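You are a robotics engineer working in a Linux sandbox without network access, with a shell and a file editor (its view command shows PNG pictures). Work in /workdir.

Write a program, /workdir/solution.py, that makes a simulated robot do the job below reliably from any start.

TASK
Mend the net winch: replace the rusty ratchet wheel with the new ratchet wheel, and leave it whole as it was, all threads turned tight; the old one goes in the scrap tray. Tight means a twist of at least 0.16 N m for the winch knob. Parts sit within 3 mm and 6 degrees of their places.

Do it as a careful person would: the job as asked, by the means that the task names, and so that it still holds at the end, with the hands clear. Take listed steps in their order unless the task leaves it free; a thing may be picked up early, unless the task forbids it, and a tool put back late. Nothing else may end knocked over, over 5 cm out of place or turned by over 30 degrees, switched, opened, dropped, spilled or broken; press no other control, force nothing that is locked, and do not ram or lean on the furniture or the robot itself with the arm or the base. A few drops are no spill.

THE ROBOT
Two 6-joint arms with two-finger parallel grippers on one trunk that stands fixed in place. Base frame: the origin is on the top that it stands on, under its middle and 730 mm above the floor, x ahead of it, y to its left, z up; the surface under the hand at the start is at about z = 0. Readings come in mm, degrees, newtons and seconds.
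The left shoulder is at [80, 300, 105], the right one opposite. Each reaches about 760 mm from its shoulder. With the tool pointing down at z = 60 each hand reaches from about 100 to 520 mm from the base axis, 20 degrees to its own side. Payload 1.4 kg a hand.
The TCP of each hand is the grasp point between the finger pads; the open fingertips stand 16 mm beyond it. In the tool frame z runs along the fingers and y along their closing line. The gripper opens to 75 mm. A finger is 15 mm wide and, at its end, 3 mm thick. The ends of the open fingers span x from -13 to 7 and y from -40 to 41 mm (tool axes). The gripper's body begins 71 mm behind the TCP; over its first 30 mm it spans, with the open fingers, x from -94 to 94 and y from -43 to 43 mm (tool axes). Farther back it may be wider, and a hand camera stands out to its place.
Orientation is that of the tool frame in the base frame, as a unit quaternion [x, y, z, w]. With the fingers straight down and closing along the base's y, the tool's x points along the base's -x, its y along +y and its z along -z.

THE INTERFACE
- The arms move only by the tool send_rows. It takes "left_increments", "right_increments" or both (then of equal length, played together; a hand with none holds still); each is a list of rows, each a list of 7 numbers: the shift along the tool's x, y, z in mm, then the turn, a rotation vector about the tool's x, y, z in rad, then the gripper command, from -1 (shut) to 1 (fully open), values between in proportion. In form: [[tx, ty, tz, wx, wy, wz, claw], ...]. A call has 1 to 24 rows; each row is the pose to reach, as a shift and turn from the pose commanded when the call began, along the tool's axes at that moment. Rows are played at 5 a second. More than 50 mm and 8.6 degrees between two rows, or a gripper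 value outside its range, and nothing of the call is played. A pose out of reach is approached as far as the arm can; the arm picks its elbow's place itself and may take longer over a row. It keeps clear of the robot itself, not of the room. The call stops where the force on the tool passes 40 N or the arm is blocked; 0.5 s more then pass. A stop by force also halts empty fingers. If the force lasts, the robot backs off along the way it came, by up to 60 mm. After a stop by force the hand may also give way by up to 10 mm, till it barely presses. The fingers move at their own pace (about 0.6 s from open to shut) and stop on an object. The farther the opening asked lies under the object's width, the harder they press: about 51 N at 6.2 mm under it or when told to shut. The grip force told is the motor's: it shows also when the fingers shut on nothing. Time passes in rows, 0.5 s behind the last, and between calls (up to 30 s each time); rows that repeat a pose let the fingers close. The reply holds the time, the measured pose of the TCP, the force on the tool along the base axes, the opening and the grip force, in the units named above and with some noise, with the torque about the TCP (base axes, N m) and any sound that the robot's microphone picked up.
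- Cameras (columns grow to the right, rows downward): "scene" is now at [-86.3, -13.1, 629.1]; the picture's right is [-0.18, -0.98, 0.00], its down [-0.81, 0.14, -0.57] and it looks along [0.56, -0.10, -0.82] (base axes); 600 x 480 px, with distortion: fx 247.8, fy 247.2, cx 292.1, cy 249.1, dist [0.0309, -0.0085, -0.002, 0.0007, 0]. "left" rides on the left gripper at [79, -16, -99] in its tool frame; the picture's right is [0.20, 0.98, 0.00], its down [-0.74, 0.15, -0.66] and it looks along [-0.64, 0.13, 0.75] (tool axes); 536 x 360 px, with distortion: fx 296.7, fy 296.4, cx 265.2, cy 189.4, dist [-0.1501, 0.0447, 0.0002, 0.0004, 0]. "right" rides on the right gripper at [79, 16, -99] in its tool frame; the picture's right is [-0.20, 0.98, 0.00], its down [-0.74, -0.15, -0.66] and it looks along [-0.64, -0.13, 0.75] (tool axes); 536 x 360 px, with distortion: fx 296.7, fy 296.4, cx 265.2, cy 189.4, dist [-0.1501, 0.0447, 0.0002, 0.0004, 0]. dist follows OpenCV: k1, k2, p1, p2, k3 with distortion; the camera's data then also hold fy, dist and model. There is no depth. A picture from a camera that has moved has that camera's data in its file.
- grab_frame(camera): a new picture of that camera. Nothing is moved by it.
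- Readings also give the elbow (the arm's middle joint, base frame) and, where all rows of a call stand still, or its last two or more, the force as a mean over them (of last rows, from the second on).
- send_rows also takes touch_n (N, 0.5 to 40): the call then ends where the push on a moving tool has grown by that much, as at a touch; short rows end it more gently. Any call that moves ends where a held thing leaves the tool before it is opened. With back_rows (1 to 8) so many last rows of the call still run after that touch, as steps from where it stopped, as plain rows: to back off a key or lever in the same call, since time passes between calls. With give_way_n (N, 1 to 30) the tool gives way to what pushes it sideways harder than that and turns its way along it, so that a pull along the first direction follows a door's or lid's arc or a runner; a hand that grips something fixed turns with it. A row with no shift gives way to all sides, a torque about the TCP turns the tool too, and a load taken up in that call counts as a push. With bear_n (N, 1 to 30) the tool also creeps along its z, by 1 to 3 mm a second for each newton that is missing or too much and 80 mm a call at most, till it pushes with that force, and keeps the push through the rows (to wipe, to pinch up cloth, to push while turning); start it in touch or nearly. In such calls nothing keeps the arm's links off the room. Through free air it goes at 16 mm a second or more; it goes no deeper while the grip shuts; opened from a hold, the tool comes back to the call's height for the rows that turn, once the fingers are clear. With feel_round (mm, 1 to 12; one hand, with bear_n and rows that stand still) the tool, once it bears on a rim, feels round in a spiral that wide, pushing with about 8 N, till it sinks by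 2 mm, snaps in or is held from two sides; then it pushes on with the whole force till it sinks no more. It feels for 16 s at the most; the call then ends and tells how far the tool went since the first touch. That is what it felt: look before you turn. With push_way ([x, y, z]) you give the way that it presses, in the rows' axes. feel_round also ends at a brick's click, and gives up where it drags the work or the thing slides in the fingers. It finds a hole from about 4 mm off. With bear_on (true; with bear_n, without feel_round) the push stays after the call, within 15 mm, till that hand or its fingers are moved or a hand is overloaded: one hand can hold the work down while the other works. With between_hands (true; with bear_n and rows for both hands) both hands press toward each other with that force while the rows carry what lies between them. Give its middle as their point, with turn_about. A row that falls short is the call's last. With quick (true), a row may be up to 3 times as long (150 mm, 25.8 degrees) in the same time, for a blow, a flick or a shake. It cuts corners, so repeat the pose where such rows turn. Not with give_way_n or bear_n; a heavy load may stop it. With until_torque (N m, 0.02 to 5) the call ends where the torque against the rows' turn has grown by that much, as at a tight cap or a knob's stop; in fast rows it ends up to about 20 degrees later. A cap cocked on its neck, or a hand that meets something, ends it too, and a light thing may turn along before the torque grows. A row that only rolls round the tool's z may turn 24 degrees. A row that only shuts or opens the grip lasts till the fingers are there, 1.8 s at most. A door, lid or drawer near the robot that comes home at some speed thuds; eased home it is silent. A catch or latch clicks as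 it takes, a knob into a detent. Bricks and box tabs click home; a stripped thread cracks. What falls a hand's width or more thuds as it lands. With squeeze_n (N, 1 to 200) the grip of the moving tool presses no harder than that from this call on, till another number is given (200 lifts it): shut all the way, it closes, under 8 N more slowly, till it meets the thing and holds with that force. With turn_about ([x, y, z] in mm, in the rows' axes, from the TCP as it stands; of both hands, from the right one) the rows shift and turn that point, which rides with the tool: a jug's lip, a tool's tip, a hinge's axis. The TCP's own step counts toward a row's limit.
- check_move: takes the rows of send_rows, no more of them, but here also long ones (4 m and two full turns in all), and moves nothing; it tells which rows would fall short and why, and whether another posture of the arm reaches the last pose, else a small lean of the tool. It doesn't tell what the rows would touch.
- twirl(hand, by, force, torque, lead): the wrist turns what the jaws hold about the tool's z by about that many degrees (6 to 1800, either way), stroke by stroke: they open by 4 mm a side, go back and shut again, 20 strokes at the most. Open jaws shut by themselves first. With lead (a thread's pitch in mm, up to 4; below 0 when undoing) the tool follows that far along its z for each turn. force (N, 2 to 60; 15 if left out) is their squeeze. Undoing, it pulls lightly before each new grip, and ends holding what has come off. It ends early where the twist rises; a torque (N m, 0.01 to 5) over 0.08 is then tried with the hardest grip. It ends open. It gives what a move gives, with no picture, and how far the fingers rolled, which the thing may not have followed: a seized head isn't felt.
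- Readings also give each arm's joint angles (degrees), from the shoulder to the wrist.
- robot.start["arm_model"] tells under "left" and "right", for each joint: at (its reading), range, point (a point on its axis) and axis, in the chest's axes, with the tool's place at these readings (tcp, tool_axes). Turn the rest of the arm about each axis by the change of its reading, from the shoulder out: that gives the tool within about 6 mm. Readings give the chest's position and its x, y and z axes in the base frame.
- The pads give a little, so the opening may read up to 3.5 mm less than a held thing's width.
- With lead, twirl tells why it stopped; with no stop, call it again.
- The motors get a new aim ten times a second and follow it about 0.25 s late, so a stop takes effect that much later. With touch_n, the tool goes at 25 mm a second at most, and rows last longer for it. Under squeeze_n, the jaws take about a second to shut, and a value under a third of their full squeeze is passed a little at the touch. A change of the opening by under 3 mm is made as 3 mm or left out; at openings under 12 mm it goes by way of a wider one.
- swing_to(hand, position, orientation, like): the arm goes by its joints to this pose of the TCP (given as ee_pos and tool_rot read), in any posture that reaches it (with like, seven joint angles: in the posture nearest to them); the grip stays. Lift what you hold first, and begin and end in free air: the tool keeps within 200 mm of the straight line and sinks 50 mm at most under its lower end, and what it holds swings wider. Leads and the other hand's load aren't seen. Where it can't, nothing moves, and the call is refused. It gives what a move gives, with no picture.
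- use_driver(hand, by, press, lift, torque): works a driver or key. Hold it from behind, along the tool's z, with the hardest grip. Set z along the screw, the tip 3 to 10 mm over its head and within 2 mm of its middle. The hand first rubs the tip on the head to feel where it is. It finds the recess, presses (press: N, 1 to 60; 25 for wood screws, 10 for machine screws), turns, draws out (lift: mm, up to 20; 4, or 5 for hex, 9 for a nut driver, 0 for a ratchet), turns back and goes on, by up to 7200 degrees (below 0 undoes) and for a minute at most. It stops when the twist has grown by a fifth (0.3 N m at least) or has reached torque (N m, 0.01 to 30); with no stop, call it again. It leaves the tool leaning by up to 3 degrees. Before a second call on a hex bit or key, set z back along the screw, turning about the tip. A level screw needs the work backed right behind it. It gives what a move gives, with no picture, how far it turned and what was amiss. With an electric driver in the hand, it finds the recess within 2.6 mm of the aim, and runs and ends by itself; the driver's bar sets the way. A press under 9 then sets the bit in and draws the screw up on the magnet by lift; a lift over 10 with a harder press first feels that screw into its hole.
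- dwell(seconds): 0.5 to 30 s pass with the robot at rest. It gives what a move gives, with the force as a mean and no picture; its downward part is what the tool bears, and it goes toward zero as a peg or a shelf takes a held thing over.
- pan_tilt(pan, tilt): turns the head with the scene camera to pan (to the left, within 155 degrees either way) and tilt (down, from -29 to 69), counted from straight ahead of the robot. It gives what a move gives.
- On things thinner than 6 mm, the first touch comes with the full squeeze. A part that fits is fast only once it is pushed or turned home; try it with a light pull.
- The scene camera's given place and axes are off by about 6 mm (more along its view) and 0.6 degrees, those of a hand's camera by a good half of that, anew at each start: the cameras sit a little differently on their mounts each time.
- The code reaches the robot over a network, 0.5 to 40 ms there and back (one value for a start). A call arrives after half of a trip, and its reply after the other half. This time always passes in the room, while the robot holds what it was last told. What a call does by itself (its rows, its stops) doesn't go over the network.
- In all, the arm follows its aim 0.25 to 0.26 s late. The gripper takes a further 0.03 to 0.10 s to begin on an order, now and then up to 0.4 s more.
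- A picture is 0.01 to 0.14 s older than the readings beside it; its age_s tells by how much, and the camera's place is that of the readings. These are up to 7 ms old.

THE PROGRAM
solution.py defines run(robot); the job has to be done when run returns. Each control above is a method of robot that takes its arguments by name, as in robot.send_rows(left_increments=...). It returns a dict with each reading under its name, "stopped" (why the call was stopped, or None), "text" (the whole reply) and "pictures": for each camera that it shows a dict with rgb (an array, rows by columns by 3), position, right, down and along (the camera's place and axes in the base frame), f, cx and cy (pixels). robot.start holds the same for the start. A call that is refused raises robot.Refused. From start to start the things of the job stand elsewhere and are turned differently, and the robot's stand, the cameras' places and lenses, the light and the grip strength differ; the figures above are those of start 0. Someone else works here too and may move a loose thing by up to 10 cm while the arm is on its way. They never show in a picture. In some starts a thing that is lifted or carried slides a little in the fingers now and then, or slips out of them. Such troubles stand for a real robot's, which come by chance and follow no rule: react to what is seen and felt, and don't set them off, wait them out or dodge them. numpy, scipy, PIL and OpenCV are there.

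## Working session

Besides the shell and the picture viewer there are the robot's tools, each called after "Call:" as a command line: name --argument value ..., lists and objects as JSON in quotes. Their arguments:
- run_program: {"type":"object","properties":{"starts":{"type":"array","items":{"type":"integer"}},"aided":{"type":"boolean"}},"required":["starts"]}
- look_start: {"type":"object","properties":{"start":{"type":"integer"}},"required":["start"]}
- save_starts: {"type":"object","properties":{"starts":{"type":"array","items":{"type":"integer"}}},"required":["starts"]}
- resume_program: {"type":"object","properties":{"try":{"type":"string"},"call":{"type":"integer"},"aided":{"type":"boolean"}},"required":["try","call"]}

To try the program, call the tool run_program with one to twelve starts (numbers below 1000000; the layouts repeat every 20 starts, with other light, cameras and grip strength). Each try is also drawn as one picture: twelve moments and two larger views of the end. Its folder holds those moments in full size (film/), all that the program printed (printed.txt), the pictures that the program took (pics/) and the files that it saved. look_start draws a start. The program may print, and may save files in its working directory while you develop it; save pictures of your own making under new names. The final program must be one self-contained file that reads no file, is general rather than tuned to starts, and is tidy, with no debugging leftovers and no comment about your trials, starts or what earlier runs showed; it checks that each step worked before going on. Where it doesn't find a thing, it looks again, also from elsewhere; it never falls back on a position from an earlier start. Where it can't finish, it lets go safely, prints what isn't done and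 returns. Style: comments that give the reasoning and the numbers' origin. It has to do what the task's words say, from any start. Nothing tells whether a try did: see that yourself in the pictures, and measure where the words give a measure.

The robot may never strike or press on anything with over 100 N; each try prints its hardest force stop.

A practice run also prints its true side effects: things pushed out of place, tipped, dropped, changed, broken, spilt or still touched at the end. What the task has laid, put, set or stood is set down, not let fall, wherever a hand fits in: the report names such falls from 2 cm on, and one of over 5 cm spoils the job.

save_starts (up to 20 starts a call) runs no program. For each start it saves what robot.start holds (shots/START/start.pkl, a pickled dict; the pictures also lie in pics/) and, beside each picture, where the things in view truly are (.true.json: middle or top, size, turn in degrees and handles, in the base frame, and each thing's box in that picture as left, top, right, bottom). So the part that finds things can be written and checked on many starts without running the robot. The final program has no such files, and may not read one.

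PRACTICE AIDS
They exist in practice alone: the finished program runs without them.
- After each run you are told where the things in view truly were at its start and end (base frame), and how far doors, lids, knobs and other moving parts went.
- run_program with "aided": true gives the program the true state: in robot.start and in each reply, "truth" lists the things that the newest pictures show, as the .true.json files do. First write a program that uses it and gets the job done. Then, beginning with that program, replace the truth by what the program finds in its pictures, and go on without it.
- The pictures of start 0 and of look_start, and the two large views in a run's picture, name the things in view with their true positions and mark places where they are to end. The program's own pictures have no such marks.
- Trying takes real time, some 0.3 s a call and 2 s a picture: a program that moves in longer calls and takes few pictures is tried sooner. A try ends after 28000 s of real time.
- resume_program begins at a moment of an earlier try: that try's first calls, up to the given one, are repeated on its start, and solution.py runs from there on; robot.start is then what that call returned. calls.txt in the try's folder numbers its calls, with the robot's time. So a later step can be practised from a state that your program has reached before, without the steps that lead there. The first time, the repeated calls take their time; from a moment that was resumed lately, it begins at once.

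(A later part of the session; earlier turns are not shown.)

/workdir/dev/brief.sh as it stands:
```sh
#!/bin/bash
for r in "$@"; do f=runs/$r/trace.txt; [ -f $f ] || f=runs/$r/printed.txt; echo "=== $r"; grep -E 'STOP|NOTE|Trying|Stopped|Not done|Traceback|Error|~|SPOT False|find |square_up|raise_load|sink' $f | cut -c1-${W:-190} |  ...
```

Call:
run_program --starts '[101,109,42,205,207,210,212,213,214,215,216,217]' --aided true

```text
start 101: the program ran to its end; ended at 397 s after 261 calls; force stops 0; side effects: none; picture: runs/028_start101/film.png
truly, at the start (base frame, mm): winch plate middle [281.0, -135.0, 71.0], turned -104.0 degrees; new ratchet wheel middle [261.0, -350.0, 21.0], turned -108.0 degrees; strap drum middle [285.0, -116.0, 77.0], turned -104.0 degrees; winch crank middle [277.0, -150.0, 117.0], turned -104.0 degrees; winch knob middle [285.0, -116.0, 122.0], turned -104.0 degrees; rusty ratchet wheel middle [285.0, -116.0, 45.0], turned -104.0 degrees; winch scrap top [238.0, 120.0, 15.0], turned -90.0 degrees; blue lead middle [333.0, 370.0, 3.0]; yellow lead middle [333.0, 430.0, 3.0]; winch repair board middle [288.0, -125.0, 5.0], turned -90.0 degrees; red lead middle [333.0, 490.0, 3.0]; winch leaflet middle [567.0, -115.0, 133.0], turned -91.0 degrees; scrap tray middle [238.0, 120.0, 25.0], turned -90.0 degrees; blue plug middle [163.0, 354.0, 7.0], turned 90.0 degrees
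truly, at the end (base frame, mm): winch plate middle [281.0, -135.0, 71.0], turned -104.0 degrees; new ratchet wheel middle [285.0, -116.0, 45.0], turned -103.0 degrees; strap drum middle [286.0, -116.0, 77.0], turned -103.0 degrees; winch crank middle [278.0, -150.0, 117.0], turned -103.0 degrees; winch knob middle [285.0, -116.0, 122.0], turned 142.0 degrees; rusty ratchet wheel middle [239.0, 119.0, 25.0], turned -44.0 degrees; winch scrap top [238.0, 120.0, 15.0], turned -90.0 degrees; blue lead middle [333.0, 370.0, 3.0]; yellow lead middle [333.0, 430.0, 3.0]; blue plug middle [163.0, 386.0, 7.0], turned 90.0 degrees; yellow plug middle [163.0, 414.0, 7.0], turned 90.0 degrees; red lead middle [333.0, 490.0, 3.0]; blue plug middle [163.0, 354.0, 7.0], turned 90.0 degrees; yellow plug middle [163.0, 446.0, 7.0], turned 90.0 degrees; scrap tray middle [238.0, 120.0, 25.0], turned -90.0 degrees; winch repair board middle [288.0, -125.0, 5.0], turned -90.0 degrees
The winch is mended.
real time 879 s, cpu 17 s, calls 261

start 109: the program ran to its end; ended at 384 s after 257 calls; force stops 0; side effects: none; picture: runs/028_start109/film.png
truly, at the start (base frame, mm): winch plate middle [250.0, -89.0, 71.0], turned -89.0 degrees; new ratchet wheel middle [203.0, -342.0, 21.0], turned -127.0 degrees; strap drum middle [250.0, -69.0, 77.0], turned -89.0 degrees; winch crank middle [250.0, -104.0, 117.0], turned -89.0 degrees; winch knob middle [250.0, -69.0, 122.0], turned -89.0 degrees; rusty ratchet wheel middle [250.0, -69.0, 45.0], turned -89.0 degrees; winch scrap top [288.0, 120.0, 15.0], turned -90.0 degrees; blue lead middle [383.0, 370.0, 3.0]; yellow lead middle [383.0, 430.0, 3.0]; winch repair board middle [338.0, -125.0, 5.0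], turned -90.0 degrees; blue plug middle [213.0, 354.0, 7.0], turned 90.0 degrees; blue plug middle [213.0, 386.0, 7.0], turned 90.0 degrees; red lead middle [383.0, 490.0, 3.0]; scrap tray middle [288.0, 120.0, 25.0], turned -90.0 degrees; winch leaflet middle [623.0, -145.0, 133.0], turned -93.0 degrees
truly, at the end (base frame, mm): winch plate middle [250.0, -88.0, 71.0], turned -89.0 degrees; new ratchet wheel middle [249.0, -69.0, 45.0], turned -89.0 degrees; strap drum middle [250.0, -69.0, 77.0], turned -89.0 degrees; winch crank middle [251.0, -104.0, 117.0], turned -89.0 degrees; winch knob middle [250.0, -68.0, 122.0], turned 33.0 degrees; rusty ratchet wheel middle [288.0, 120.0, 25.0], turned -37.0 degrees; winch scrap top [288.0, 120.0, 15.0], turned -90.0 degrees; blue plug middle [213.0, 386.0, 7.0], turned 90.0 degrees; yellow plug middle [213.0, 414.0, 7.0], turned 90.0 degrees; blue plug middle [213.0, 354.0, 7.0], turned 90.0 degrees; yellow plug middle [213.0, 446.0, 7.0], turned 90.0 degrees; red plug middle [213.0, 474.0, 7.0], turned 90.0 degrees; blue lead middle [383.0, 370.0, 3.0]; yellow lead middle [383.0, 430.0, 3.0]; red plug middle [213.0, 506.0, 7.0], turned 90.0 degrees; red lead middle [383.0, 490.0, 3.0]
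The winch is mended.
real time 827 s, cpu 17 s, calls 257

start 42: the program ran to its end; ended at 381 s after 244 calls; force stops 0; side effects: none; picture: runs/028_start42/film.png
truly, at the start (base frame, mm): winch plate middle [341.0, 36.0, 71.0], turned -83.0 degrees; new ratchet wheel middle [310.0, -226.0, 21.0], turned -132.0 degrees; strap drum middle [339.0, 56.0, 77.0], turned -83.0 degrees; winch crank middle [343.0, 21.0, 117.0], turned -83.0 degrees; winch knob middle [339.0, 56.0, 122.0], turned -83.0 degrees; rusty ratchet wheel middle [339.0, 56.0, 45.0], turned -83.0 degrees; winch scrap top [287.0, 264.0, 15.0], turned -90.0 degrees; scrap tray middle [287.0, 264.0, 25.0], turned -90.0 degrees; blue lead middle [383.0, 520.0, 3.0]; winch leaflet middle [630.0, 124.0, 133.0], turned -88.0 degrees; blue plug middle [213.0, 504.0, 7.0], turned 90.0 degrees; winch repair board middle [337.0, 19.0, 5.0], turned -90.0 degrees; yellow lead middle [383.0, 580.0, 3.0]; blue plug middle [213.0, 536.0, 7.0], turned 90.0 degrees; yellow plug middle [213.0, 564.0, 7.0], turned 90.0 degrees; red lead middle [383.0, 640.0, 3.0]
truly, at the end (base frame, mm): winch plate middle [342.0, 37.0, 71.0], turned -82.0 degrees; new ratchet wheel middle [339.0, 57.0, 45.0], turned -172.0 degrees; strap drum middle [340.0, 57.0, 77.0], turned -82.0 degrees; winch crank middle [345.0, 23.0, 117.0], turned -82.0 degrees; winch knob middle [340.0, 57.0, 122.0], turned 44.0 degrees; rusty ratchet wheel middle [290.0, 266.0, 25.0], turned -7.0 degrees; winch scrap top [287.0, 265.0, 15.0], turned -90.0 degrees; blue plug middle [213.0, 504.0, 7.0], turned 90.0 degrees; scrap tray middle [287.0, 265.0, 25.0], turned -90.0 degrees; blue plug middle [213.0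, 536.0, 7.0], turned 90.0 degrees; blue lead middle [383.0, 520.0, 3.0]; yellow lead middle [383.0, 580.0, 3.0]; red lead middle [383.0, 640.0, 3.0]; winch repair board middle [337.0, 20.0, 5.0], turned -90.0 degrees
The winch is mended.
real time 821 s, cpu 16 s, calls 244

start 205: the program ran to its end; ended at 380 s after 240 calls; force stops 0; side effects: none; picture: runs/028_start205/film.png
truly, at the start (base frame, mm): winch plate middle [299.0, -9.0, 71.0], turned -37.0 degrees; new ratchet wheel middle [292.0, -187.0, 21.0], turned 18.0 degrees; strap drum middle [283.0, 3.0, 77.0], turned -37.0 degrees; winch crank middle [311.0, -18.0, 117.0], turned -37.0 degrees; winch knob middle [283.0, 3.0, 122.0], turned -37.0 degrees; rusty ratchet wheel middle [283.0, 3.0, 45.0], turned -37.0 degrees; winch scrap top [279.0, 204.0, 15.0], turned -89.0 degrees; scrap tray middle [279.0, 204.0, 25.0], turned -89.0 degrees; blue lead middle [383.0, 520.0, 3.0]; winch repair board middle [335.0, -39.0, 5.0], turned -89.0 degrees; blue plug middle [213.0, 504.0, 7.0], turned 90.0 degrees; yellow lead middle [383.0, 580.0, 3.0]; blue plug middle [213.0, 536.0, 7.0], turned 90.0 degrees; yellow plug middle [213.0, 564.0, 7.0], turned 90.0 degrees; winch leaflet middle [622.0, 11.0, 133.0], turned -87.0 degrees; red lead middle [383.0, 640.0, 3.0]
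truly, at the end (base frame, mm): winch plate middle [299.0, -9.0, 71.0], turned -37.0 degrees; new ratchet wheel middle [283.0, 4.0, 45.0], turned -36.0 degrees; strap drum middle [283.0, 3.0, 77.0], turned -36.0 degrees; winch crank middle [311.0, -17.0, 117.0], turned -36.0 degrees; winch knob middle [283.0, 3.0, 122.0], turned 99.0 degrees; rusty ratchet wheel middle [280.0, 204.0, 25.0], turned -20.0 degrees; winch scrap top [279.0, 205.0, 15.0], turned -89.0 degrees; blue plug middle [213.0, 504.0, 7.0], turned 90.0 degrees; blue plug middle [213.0, 536.0, 7.0], turned 90.0 degrees; scrap tray middle [279.0, 205.0, 25.0], turned -89.0 degrees; blue lead middle [383.0, 520.0, 3.0]; yellow plug middle [213.0, 564.0, 7.0], turned 90.0 degrees; yellow lead middle [383.0, 580.0, 3.0]; red lead middle [383.0, 640.0, 3.0]; winch repair board middle [335.0, -39.0, 5.0], turned -89.0 degrees
The winch is mended.
real time 769 s, cpu 19 s, calls 240

start 207: the program ran to its end; ended at 418 s after 284 calls; force stops 0; side effects: none; picture: runs/028_start207/film.png
truly, at the start (base frame, mm): winch plate middle [280.0, 29.0, 71.0], turned -83.0 degrees; new ratchet wheel middle [262.0, -177.0, 21.0], turned 100.0 degrees; strap drum middle [278.0, 49.0, 77.0], turned -83.0 degrees; winch crank middle [282.0, 14.0, 117.0], turned -83.0 degrees; winch knob middle [278.0, 49.0, 122.0], turned -83.0 degrees; rusty ratchet wheel middle [278.0, 49.0, 45.0], turned -83.0 degrees; winch scrap top [280.0, 244.0, 15.0], turned -94.0 degrees; scrap tray middle [280.0, 244.0, 25.0], turned -94.0 degrees; blue lead middle [383.0, 520.0, 3.0]; blue plug middle [213.0, 504.0, 7.0], turned 90.0 degrees; yellow lead middle [383.0, 580.0, 3.0]; blue plug middle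 [213.0, 536.0, 7.0], turned 90.0 degrees; winch repair board middle [314.0, -3.0, 5.0], turned -94.0 degrees; yellow plug middle [213.0, 564.0, 7.0], turned 90.0 degrees; winch leaflet middle [611.0, -25.0, 133.0], turned -94.0 degrees; red lead middle [383.0, 640.0, 3.0]
truly, at the end (base frame, mm): winch plate middle [280.0, 29.0, 71.0], turned -83.0 degrees; new ratchet wheel middle [278.0, 49.0, 45.0], turned -174.0 degrees; strap drum middle [278.0, 49.0, 77.0], turned -84.0 degrees; winch crank middle [282.0, 14.0, 117.0], turned -84.0 degrees; winch knob middle [278.0, 49.0, 122.0], turned 151.0 degrees; rusty ratchet wheel middle [281.0, 246.0, 25.0], turned -11.0 degrees; winch scrap top [280.0, 245.0, 15.0], turned -94.0 degrees; blue plug middle [213.0, 504.0, 7.0], turned 90.0 degrees; scrap tray middle [280.0, 245.0, 25.0], turned -94.0 degrees; blue lead middle [383.0, 520.0, 3.0]; yellow lead middle [383.0, 580.0, 3.0]; red lead middle [383.0, 640.0, 3.0]; winch repair board middle [314.0, -3.0, 5.0], turned -94.0 degrees
Trying again: the drum has slipped from the left hand
The winch is mended.
real time 913 s, cpu 18 s, calls 284

start 210: the program ran to its end; ended at 396 s after 260 calls; force stops 0; side effects: none; picture: runs/028_start210/film.png
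truly, at the start (base frame, mm): winch plate middle [283.0, 3.0, 71.0], turned -103.0 degrees; new ratchet wheel middle [232.0, -213.0, 21.0], turned 22.0 degrees; strap drum middle [288.0, 22.0, 77.0], turned -103.0 degrees; winch crank middle [280.0, -12.0, 117.0], turned -103.0 degrees; winch knob middle [288.0, 22.0, 122.0], turned -103.0 degrees; rusty ratchet wheel middle [288.0, 22.0, 45.0], turned -103.0 degrees; winch scrap top [278.0, 222.0, 15.0], turned -89.0 degrees; scrap tray middle [278.0, 222.0, 25.0], turned -89.0 degrees; blue lead middle [383.0, 470.0, 3.0]; yellow lead middle [383.0, 530.0, 3.0]; blue plug middle [213.0, 486.0, 7.0], turned 90.0 degrees; yellow plug middle [213.0, 514.0, 7.0], turned 90.0 degrees; winch repair board middle [331.0, -22.0, 5.0], turned -89.0 degrees; red lead middle [383.0, 590.0, 3.0]; yellow plug middle [213.0, 546.0, 7.0], turned 90.0 degrees; red plug middle [213.0, 574.0, 7.0], turned 90.0 degrees
truly, at the end (base frame, mm): winch plate middle [283.0, 3.0, 71.0], turned -103.0 degrees; new ratchet wheel middle [288.0, 23.0, 45.0], turned -13.0 degrees; strap drum middle [288.0, 23.0, 77.0], turned -105.0 degrees; winch crank middle [280.0, -11.0, 117.0], turned -104.0 degrees; winch knob middle [288.0, 23.0, 122.0], turned 140.0 degrees; rusty ratchet wheel middle [284.0, 223.0, 25.0], turned -108.0 degrees; winch scrap top [279.0, 222.0, 15.0], turned -89.0 degrees; blue plug middle [213.0, 454.0, 7.0], turned 90.0 degrees; blue plug middle [213.0, 486.0, 7.0], turned 90.0 degrees; yellow plug middle [213.0, 514.0, 7.0], turned 90.0 degrees; blue lead middle [383.0, 470.0, 3.0]; yellow plug middle [213.0, 546.0, 7.0], turned 90.0 degrees; scrap tray middle [279.0, 222.0, 25.0], turned -89.0 degrees;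 yellow lead middle [383.0, 530.0, 3.0]; red lead middle [383.0, 590.0, 3.0]; winch repair board middle [331.0, -22.0, 5.0], turned -89.0 degrees
The winch is mended.
real time 824 s, cpu 17 s, calls 260

start 212: the program ran to its end; ended at 415 s after 272 calls; force stops 0; side effects: none; picture: runs/028_start212/film.png
truly, at the start (base frame, mm): winch plate middle [222.0, -28.0, 71.0], turned -101.0 degrees; new ratchet wheel middle [268.0, -331.0, 21.0], turned -39.0 degrees; strap drum middle [226.0, -8.0, 77.0], turned -101.0 degrees; winch crank middle [219.0, -43.0, 117.0], turned -101.0 degrees; winch knob middle [226.0, -8.0, 122.0], turned -101.0 degrees; rusty ratchet wheel middle [226.0, -8.0, 45.0], turned -101.0 degrees; winch scrap top [238.0, 156.0, 15.0], turned -90.0 degrees; blue lead middle [333.0, 420.0, 3.0]; yellow lead middle [333.0, 480.0, 3.0]; scrap tray middle [238.0, 156.0, 25.0], turned -90.0 degrees; winch repair board middle [287.0, -90.0, 5.0], turned -90.0 degrees; winch leaflet middle [564.0, -75.0, 133.0], turned -87.0 degrees; red lead middle [333.0, 540.0, 3.0]; yellow plug middle [163.0, 464.0, 7.0], turned 90.0 degrees; yellow plug middle [163.0, 496.0, 7.0], turned 90.0 degrees; red plug middle [163.0, 524.0, 7.0], turned 90.0 degrees
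truly, at the end (base frame, mm): winch plate middle [222.0, -28.0, 71.0], turned -101.0 degrees; new ratchet wheel middle [226.0, -7.0, 45.0], turned 79.0 degrees; strap drum middle [226.0, -8.0, 77.0], turned -102.0 degrees; winch crank middle [220.0, -42.0, 117.0], turned -102.0 degrees; winch knob middle [226.0, -8.0, 122.0], turned 132.0 degrees; rusty ratchet wheel middle [238.0, 156.0, 25.0], turned -38.0 degrees; winch scrap top [238.0, 156.0, 15.0], turned -90.0 degrees; blue lead middle [333.0, 420.0, 3.0]; blue plug middle [163.0, 404.0, 7.0], turned 90.0 degrees; yellow lead middle [333.0, 480.0, 3.0]; blue plug middle [163.0, 436.0, 7.0], turned 90.0 degrees; yellow plug middle [163.0, 464.0, 7.0], turned 90.0 degrees; red lead middle [333.0, 540.0, 3.0]; scrap tray middle [238.0, 156.0, 25.0], turned -90.0 degrees; winch repair board middle [287.0, -90.0, 5.0], turned -90.0 degrees; winch leaflet middle [564.0, -75.0, 133.0], turned -87.0 degrees
The winch is mended.
real time 887 s, cpu 17 s, calls 272

start 213: the program ran to its end; ended at 388 s after 263 calls; force stops 0; side effects: none; picture: runs/028_start213/film.png
truly, at the start (base frame, mm): winch plate middle [348.0, 54.0, 71.0], turned -62.0 degrees; new ratchet wheel middle [204.0, -192.0, 21.0], turned 57.0 degrees; strap drum middle [338.0, 72.0, 77.0], turned -62.0 degrees; winch crank middle [355.0, 40.0, 117.0], turned -62.0 degrees; winch knob middle [338.0, 72.0, 122.0], turned -62.0 degrees; rusty ratchet wheel middle [338.0, 72.0, 45.0], turned -62.0 degrees; winch scrap top [293.0, 261.0, 15.0], turned -91.0 degrees; scrap tray middle [293.0, 261.0, 25.0], turned -91.0 degrees; blue lead middle [383.0, 520.0, 3.0]; blue plug middle [213.0, 504.0, 7.0],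 turned 90.0 degrees; winch repair board middle [336.0, 15.0, 5.0], turned -91.0 degrees; yellow lead middle [383.0, 580.0, 3.0]; blue plug middle [213.0, 536.0, 7.0], turned 90.0 degrees; yellow plug middle [213.0, 564.0, 7.0], turned 90.0 degrees; winch leaflet middle [633.0, 43.0, 133.0], turned -89.0 degrees; red lead middle [383.0, 640.0, 3.0]
truly, at the end (base frame, mm): winch plate middle [348.0, 54.0, 71.0], turned -62.0 degrees; new ratchet wheel middle [338.0, 71.0, 45.0], turned 119.0 degrees; strap drum middle [339.0, 71.0, 77.0], turned -62.0 degrees; winch crank middle [355.0, 40.0, 117.0], turned -61.0 degrees; winch knob middle [338.0, 72.0, 122.0], turned -175.0 degrees; rusty ratchet wheel middle [295.0, 268.0, 25.0], turned -9.0 degrees; winch scrap top [293.0, 261.0, 15.0], turned -91.0 degrees; scrap tray middle [293.0, 261.0, 25.0], turned -91.0 degrees; blue plug middle [213.0, 504.0, 7.0], turned 90.0 degrees; blue plug middle [213.0, 536.0, 7.0], turned 90.0 degrees; blue lead middle [383.0, 520.0, 3.0]; yellow lead middle [383.0, 580.0, 3.0]; red lead middle [383.0, 640.0, 3.0]; winch repair board middle [336.0, 15.0, 5.0], turned -91.0 degrees
The winch is mended.
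real time 853 s, cpu 16 s, calls 263

start 214: the program ran to its end; ended at 365 s after 241 calls; force stops 0; side effects: none; picture: runs/028_start214/film.png
truly, at the start (base frame, mm): winch plate middle [310.0, -143.0, 71.0], turned -55.0 degrees; new ratchet wheel middle [285.0, -390.0, 21.0], turned 141.0 degrees; strap drum middle [298.0, -127.0, 77.0], turned -55.0 degrees; winch crank middle [319.0, -155.0, 117.0], turned -55.0 degrees; winch knob middle [298.0, -127.0, 122.0], turned -55.0 degrees; rusty ratchet wheel middle [298.0, -127.0, 45.0], turned -55.0 degrees; winch scrap top [295.0, 61.0, 15.0], turned -92.0 degrees; blue lead middle [383.0, 320.0, 3.0]; yellow lead middle [383.0, 380.0, 3.0]; winch repair board middle [335.0, -186.0, 5.0], turned -92.0 degrees; red lead middle [383.0, 440.0, 3.0]; blue plug middle [213.0, 304.0, 7.0], turned 90.0 degrees; blue plug middle [213.0, 336.0, 7.0], turned 90.0 degrees; yellow plug middle [213.0, 364.0, 7.0], turned 90.0 degrees; yellow plug middle [213.0, 396.0, 7.0], turned 90.0 degrees; winch leaflet middle [632.0, -172.0, 133.0], turned -91.0 degrees
truly, at the end (base frame, mm): winch plate middle [310.0, -143.0, 71.0], turned -55.0 degrees; new ratchet wheel middle [298.0, -126.0, 45.0], turned -144.0 degrees; strap drum middle [298.0, -126.0, 77.0], turned -53.0 degrees; winch crank middle [319.0, -153.0, 117.0], turned -53.0 degrees; winch knob middle [298.0, -126.0, 122.0], turned 91.0 degrees; rusty ratchet wheel middle [299.0, 62.0, 25.0], turned -33.0 degrees; winch scrap top [295.0, 61.0, 15.0], turned -92.0 degrees; blue plug middle [213.0, 304.0, 7.0], turned 90.0 degrees; blue plug middle [213.0, 336.0, 7.0], turned 90.0 degrees; yellow plug middle [213.0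, 364.0, 7.0], turned 90.0 degrees; blue lead middle [383.0, 320.0, 3.0]; yellow plug middle [213.0, 396.0, 7.0], turned 90.0 degrees; yellow lead middle [383.0, 380.0, 3.0]; red plug middle [213.0, 424.0, 7.0], turned 90.0 degrees; red lead middle [383.0, 440.0, 3.0]; red plug middle [213.0, 456.0, 7.0], turned 90.0 degrees
The winch is mended.
real time 802 s, cpu 16 s, calls 241

start 215: the program ran to its end; ended at 413 s after 273 calls; force stops 0; side effects: none; picture: runs/028_start215/film.png
truly, at the start (base frame, mm): winch plate middle [321.0, -153.0, 71.0], turned -94.0 degrees; new ratchet wheel middle [159.0, -114.0, 21.0], turned 67.0 degrees; strap drum middle [322.0, -133.0, 77.0], turned -94.0 degrees; winch crank middle [320.0, -168.0, 117.0], turned -94.0 degrees; winch knob middle [322.0, -133.0, 122.0], turned -94.0 degrees; rusty ratchet wheel middle [322.0, -133.0, 45.0], turned -94.0 degrees; winch scrap top [240.0, 163.0, 15.0], turned -91.0 degrees; blue lead middle [333.0, 420.0, 3.0]; yellow lead middle [333.0, 480.0, 3.0]; scrap tray middle [240.0, 163.0, 25.0], turned -91.0 degrees; winch leaflet middle [566.0, -120.0, 133.0], turned -91.0 degrees; winch repair board middle [287.0, -83.0, 5.0], turned -91.0 degrees; red lead middle [333.0, 540.0, 3.0]; yellow plug middle [163.0, 464.0, 7.0], turned 90.0 degrees; yellow plug middle [163.0, 496.0, 7.0], turned 90.0 degrees; red plug middle [163.0, 524.0, 7.0], turned 90.0 degrees
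truly, at the end (base frame, mm): winch plate middle [321.0, -153.0, 71.0], turned -94.0 degrees; new ratchet wheel middle [322.0, -133.0, 45.0], turned 87.0 degrees; strap drum middle [323.0, -133.0, 77.0], turned -93.0 degrees; winch crank middle [320.0, -168.0, 117.0], turned -93.0 degrees; winch knob middle [322.0, -133.0, 122.0], turned 67.0 degrees; rusty ratchet wheel middle [249.0, 154.0, 25.0], turned -68.0 degrees; winch scrap top [240.0, 163.0, 15.0], turned -91.0 degrees; blue lead middle [333.0, 420.0, 3.0]; yellow lead middle [333.0, 480.0, 3.0]; blue plug middle [163.0, 404.0, 7.0], turned 90.0 degrees; blue plug middle [163.0, 436.0, 7.0], turned 90.0 degrees; red lead middle [333.0, 540.0, 3.0]; scrap tray middle [240.0, 163.0, 25.0], turned -91.0 degrees; winch repair board middle [287.0, -83.0, 5.0], turned -91.0 degrees; winch leaflet middle [566.0, -120.0, 133.0], turned -91.0 degrees
The winch is mended.
real time 885 s, cpu 17 s, calls 273

start 216: the program ran to its end; ended at 400 s after 263 calls; force stops 0; side effects: none; picture: runs/028_start216/film.png
truly, at the start (base frame, mm): winch plate middle [287.0, -25.0, 71.0], turned -99.0 degrees; new ratchet wheel middle [258.0, -189.0, 21.0], turned -123.0 degrees; strap drum middle [291.0, -5.0, 77.0], turned -99.0 degrees; winch crank middle [285.0, -40.0, 117.0], turned -99.0 degrees; winch knob middle [291.0, -5.0, 122.0], turned -99.0 degrees; rusty ratchet wheel middle [291.0, -5.0, 45.0], turned -99.0 degrees; winch scrap top [290.0, 152.0, 15.0], turned -93.0 degrees; blue lead middle [383.0, 420.0, 3.0]; scrap tray middle [290.0, 152.0, 25.0], turned -93.0 degrees; yellow lead middle [383.0, 480.0, 3.0]; blue plug middle [213.0, 404.0, 7.0], turned 90.0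 degrees; winch repair board middle [329.0, -95.0, 5.0], turned -93.0 degrees; red lead middle [383.0, 540.0, 3.0]; yellow plug middle [213.0, 496.0, 7.0], turned 90.0 degrees; red plug middle [213.0, 524.0, 7.0], turned 90.0 degrees; winch leaflet middle [623.0, -47.0, 133.0], turned -91.0 degrees
truly, at the end (base frame, mm): winch plate middle [287.0, -25.0, 71.0], turned -99.0 degrees; new ratchet wheel middle [291.0, -5.0, 45.0], turned -99.0 degrees; strap drum middle [291.0, -6.0, 77.0], turned -99.0 degrees; winch crank middle [286.0, -41.0, 117.0], turned -99.0 degrees; winch knob middle [291.0, -5.0, 122.0], turned 156.0 degrees; rusty ratchet wheel middle [292.0, 152.0, 25.0], turned -120.0 degrees; winch scrap top [290.0, 152.0, 15.0], turned -93.0 degrees; blue plug middle [213.0, 404.0, 7.0], turned 90.0 degrees; blue plug middle [213.0, 436.0, 7.0], turned 90.0 degrees; yellow plug middle [213.0, 464.0, 7.0], turned 90.0 degrees; yellow plug middle [213.0, 496.0, 7.0], turned 90.0 degrees; blue lead middle [383.0, 420.0, 3.0]; red plug middle [213.0, 524.0, 7.0], turned 90.0 degrees; yellow lead middle [383.0, 480.0, 3.0]; red plug middle [213.0, 556.0, 7.0], turned 90.0 degrees; red lead middle [383.0, 540.0, 3.0]
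The winch is mended.
real time 822 s, cpu 17 s, calls 263

start 217: the program ran to its end; ended at 371 s after 239 calls; force stops 0; side effects: none; picture: runs/028_start217/film.png
truly, at the start (base frame, mm): winch plate middle [326.0, 55.0, 71.0], turned -92.0 degrees; new ratchet wheel middle [214.0, -151.0, 21.0], turned 86.0 degrees; strap drum middle [327.0, 75.0, 77.0], turned -92.0 degrees; winch crank middle [325.0, 40.0, 117.0], turned -92.0 degrees; winch knob middle [327.0, 75.0, 122.0], turned -92.0 degrees; rusty ratchet wheel middle [327.0, 75.0, 45.0], turned -92.0 degrees; winch scrap top [286.0, 235.0, 15.0], turned -93.0 degrees; scrap tray middle [286.0, 235.0, 25.0], turned -93.0 degrees; blue lead middle [383.0, 520.0, 3.0]; blue plug middle [213.0, 504.0, 7.0], turned 90.0 degrees; yellow lead middle [383.0, 580.0, 3.0]; winch repair board middle [325.0, -12.0, 5.0], turned -93.0 degrees; blue plug middle [213.0, 536.0, 7.0], turned 90.0 degrees; winch leaflet middle [629.0, -46.0, 133.0], turned -88.0 degrees; yellow plug middle [213.0, 564.0, 7.0], turned 90.0 degrees; red lead middle [383.0, 640.0, 3.0]
truly, at the end (base frame, mm): winch plate middle [326.0, 55.0, 71.0], turned -92.0 degrees; new ratchet wheel middle [327.0, 75.0, 45.0], turned 89.0 degrees; strap drum middle [327.0, 75.0, 77.0], turned -91.0 degrees; winch crank middle [326.0, 40.0, 117.0], turned -92.0 degrees; winch knob middle [326.0, 75.0, 122.0], turned 38.0 degrees; rusty ratchet wheel middle [291.0, 234.0, 25.0], turned -107.0 degrees; winch scrap top [286.0, 235.0, 15.0], turned -93.0 degrees; blue plug middle [213.0, 504.0, 7.0], turned 90.0 degrees; scrap tray middle [286.0, 235.0, 25.0], turned -93.0 degrees; blue lead middle [383.0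, 520.0, 3.0]; yellow lead middle [383.0, 580.0, 3.0]; red lead middle [383.0, 640.0, 3.0]; winch repair board middle [325.0, -12.0, 5.0], turned -93.0 degrees
The winch is mended.
real time 807 s, cpu 16 s, calls 239
```

```bash
cd /workdir && dev/brief.sh $(cd runs; ls -d 028_*); python3 dev/askew.py 028 2>&1 | tail -20; grep -n -B8 -A40 'Slipped' runs/028_start207/trace.txt | cut -c1-200 | head -90
```

```text
=== 028_start101
[129 204s]      square_up new wheel
[167 247s]      square_up drum
=== 028_start109
[126 189s]      square_up new wheel
[164 234s]      square_up drum
=== 028_start205
[ 85 158s]     LOOK r d(0.1 -0.2 0.4) r(0.2 0.1 -0.0) ~new w:0.00 cpu 1.1
[125 202s]      square_up new wheel
[159 241s]      square_up drum
=== 028_start207
   [61] STOP stopped in row 7 (left hand): the held thing left the tool; the commanded pose is now the measured one
   [61] NOTE stopped in row 7 (left hand) : the held thing left the tool; the commanded pose is now the measured one
Trying again: the drum has slipped from the left hand
[ 93 160s]      raise_load left 147.0
[142 213s]      square_up new wheel
[178 254s]      square_up drum
=== 028_start210
[130 207s]      square_up new wheel
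[167 250s]      square_up drum
=== 028_start212
[130 209s]      square_up new wheel
[171 256s]      square_up drum
=== 028_start213
[126 195s]      square_up new wheel
[163 234s]      square_up drum
=== 028_start214
[116 182s]      square_up new wheel
[151 221s]      square_up drum
=== 028_start215
[129 206s]      square_up new wheel
[164 243s]      square_up drum
=== 028_start216
[130 202s]      square_up new wheel
[164 242s]      square_up drum
=== 028_start217
[113 180s]      square_up new wheel
[153 226s]      square_up drum
=== 028_start42
[123 197s]      square_up new wheel
[157 236s]      square_up drum
028_start101 1  1/1/1  end 1/1/1
028_start109 0  0/0/0  end 0/0/0
028_start205 1  1/1/1  end 1/1/1
028_start207 -1  -1/-1/-1  end -1/-1/-1
028_start210 0  0/-2/-1  end 0/-2/-1
028_start212 0  0/-1/-1  end 0/-1/-1
028_start213 1  1/0/1  end 1/0/1
028_start214 1  1/2/2  end 1/2/2
028_start215 1  1/1/1  end 1/1/1
028_start216 0  0/0/0  end 0/0/0
028_start217 1  1/1/0  end 1/1/0
028_start42 0  0/0/0  end 0/0/0
108-[ 59 124s]     . nudge l tip (286.6 50.8 66.5) aim-q (0.4 0.8 0.6 -0.8 -0.8 0.3) F (0 1 2) T (0.08 0.01 0.00) o 75.0 
109-[ 60 125s]     . shut l tip (285.2 50.0 66.4) aim-q (0.4 0.8 0.7 -1.0 -0.4 0.4) F (-0 1 2) T (0.12 0.06 -0.01) o 54.7 
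110-CHECKPOINT 060_take_off call 60
111-[ 60 125s]    take_off Grip(left drum off 24 tilt 36)
112-[ 60 125s]     draw_off Grip(left drum off 24 tilt 36) -83.5 -83.5
113-   [61] STOP stopped in row 7 (left hand): the held thing left the tool; the commanded pose is now the measured one
114-   [61] NOTE stopped in row 7 (left hand) : the held thing left the tool; the commanded pose is now the measured one
115-[ 62 128s]      . move l tip (297.7 36.8 144.9) aim-q (0.0 0.1 -0.1 -0.1 -0.0 -0.1) F (-0 1 -1) T (0.02 0.02 0.02) o 0.0 drum (294.4 43.1 118.6)/-83.8/5.9 T-est (-14.2 2.9 -78.0)/3/0
116:[ 62 128s]      !! draw_off Slipped the drum has slipped from the left hand
117:[ 62 128s]     !! take_off Slipped the drum has slipped from the left hand
118:[ 62 128s]    !! carry Slipped the drum has slipped from the left hand
119-Trying again: the drum has slipped from the left hand
120-[ 62 128s]   free_hands
121-[ 62 128s]    let_go left
122-[ 63 130s]     . release l tip (298.0 37.0 144.6) aim-q (-0.1 0.0 -0.0 -0.2 -0.2 0.0) F (-2 2 -1) T (0.00 -0.04 0.02) o 75.0 
123-[ 64 131s]     . move l tip (277.1 70.4 189.7) aim-q (-0.3 -0.6 -0.9 0.8 -0.4 -0.5) F (-1 -1 -4) T (-0.03 -0.05 0.09) o 75.0 
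124-[ 64 131s]   locate drum
125-[ 64 131s]    watcher (280.7 58.7 -0.0) 150
126-[ 64 131s]     retire right
127-[ 64 131s]     watch left (280.7 58.7 -0.0) 150
128-[ 64 131s]      travel left (179.4 169.4 150.0) .
129-[ 66 133s]       . travel l tip (179.0 171.1 152.1) aim-q (0.6 0.2 0.6 0.5 0.8 1.0) F (2 1 2) T (-0.10 -0.02 -0.06) o 75.0 
130-[ 67 133s]    LOOK l d(-0.8 -1.9 0.5) r(-0.4 0.1 -0.2) winch:0.42 rusty:0.33 cpu 0.1
131-[ 67 133s]            winch (280.8 59.0 0.0)/-83.5/0.0 T-est (-3.1 -10.1 0.0)/0/0
132-[ 68 133s]    LOOK l d(-0.1 -0.3 -0.2) r(0.0 -0.0 0.4) winch:0.57 rusty:0.45 drum:0.75 crank:0.47 cpu 0.1
133-[ 68 133s]            winch (280.8 59.0 0.0)/-83.5/0.0 T-est (-3.0 -10.1 0.0)/1/0
134-[ 68 133s]   carry drum aside
135-[ 68 133s]    take drum aside
136-[ 68 133s]     approach drum aside
137-[ 68 133s]      reach_for drum aside
138-[ 68 133s]       retire right
139-[ 68 133s]       get_bearings left
140-[ 68 133s]       travel left (265.3 83.2 119.4) . [[(270.5 75.2 106.3),.],[(275.7 67.2 93.1),.],[(280.9 59.2 80.0),.]]
141-[ 70 135s]        . travel l tip (264.8 82.4 114.0) aim-q (-0.6 0.4 0.1 -0.3 -1.0 -1.1) F (-1 -2 1) T (0.06 0.04 0.06) o 75.0 
142-[ 71 135s]      LOOK l d(-0.2 0.1 0.1) r(0.1 -0.1 -0.1) winch:0.61 rusty:0.43 drum:0.70 crank:0.47 cpu 0.1
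143-[ 71 135s]              winch (281.0 59.2 0.0)/-83.5/0.0 T-est (-3.3 -10.4 -0.0)/0/0
144-[ 71 135s]              drum (281.3 59.3 41.0)/-81.0/0.1 T-est (-3.3 -10.4 -0.6)/0/0
145-[ 72 136s]     . move l tip (275.0 66.9 96.1) aim-q (-0.0 0.3 0.9 -1.0 -0.9 -0.7) F (1 -0 3) T (0.08 0.09 0.09) o 75.0 
146-[ 73 136s]     LOOK l d(1.3 0.9 0.2) r(-0.1 -0.1 0.3) winch:0.63 rusty:0.43 drum:0.67 crank:0.46 cpu 0.1
147-[ 73 136s]             winch (280.4 58.9 -0.0)/-83.6/0.0 T-est (-2.7 -10.1 -0.0)/1/0
148-[ 73 136s]             drum (280.7 58.9 41.0)/-81.1/0.1 T-est (-2.7 -9.9 -0.6)/0/0
149-[ 74 138s]     . move l tip (286.7 52.6 67.8) aim-q (0.4 0.8 0.6 -0.9 0.4 0.5) F (2 1 3) T (0.03 0.06 -0.07) o 75.0 
150-[ 75 139s]     . nudge l tip (285.2 50.6 65.9) aim-q (0.2 0.6 0.5 -0.9 -0.9 0.3) F (-0 1 1) T (0.08 -0.04 -0.01) o 75.0 
151-[ 76 140s]     . shut l tip (285.2 50.6 65.8) aim-q (0.2 0.6 0.5 -0.8 -0.9 0.3) F (0 1 2) T (0.06 -0.07 0.02) o 54.7 
152-CHECKPOINT 076_take_off call 76
153-[ 76 140s]    take_off Grip(left drum off 24 tilt 36)
154-[ 76 140s]     draw_off Grip(left drum off 24 tilt 36) -81.1 -81.1
155-[ 77 143s]      . move l tip (287.3 49.8 162.9) aim-q (0.5 -1.2 -2.8 -2.0 0.4 0.5) F (-2 2 -9) T (-0.02 0.01 -0.06) o 54.7 drum (282.1 57.7 138.1)/-81.0/0.4 T-est (-3.3 -9.6 -1.7)/-0/1
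156-[ 78 143s]      LOOK l d(-0.1 -0.2 0.4) r(-0.1 -0.0 0.0) drum:0.72 crank:0.44 cpu 0.1
157-[ 78 143s]              drum (282.6 57.3 138.1)/-80.5/0.4 T-est (-3.4 -9.3 -1.7)/-1/1
158-CHECKPOINT 078_set_down call 78
```

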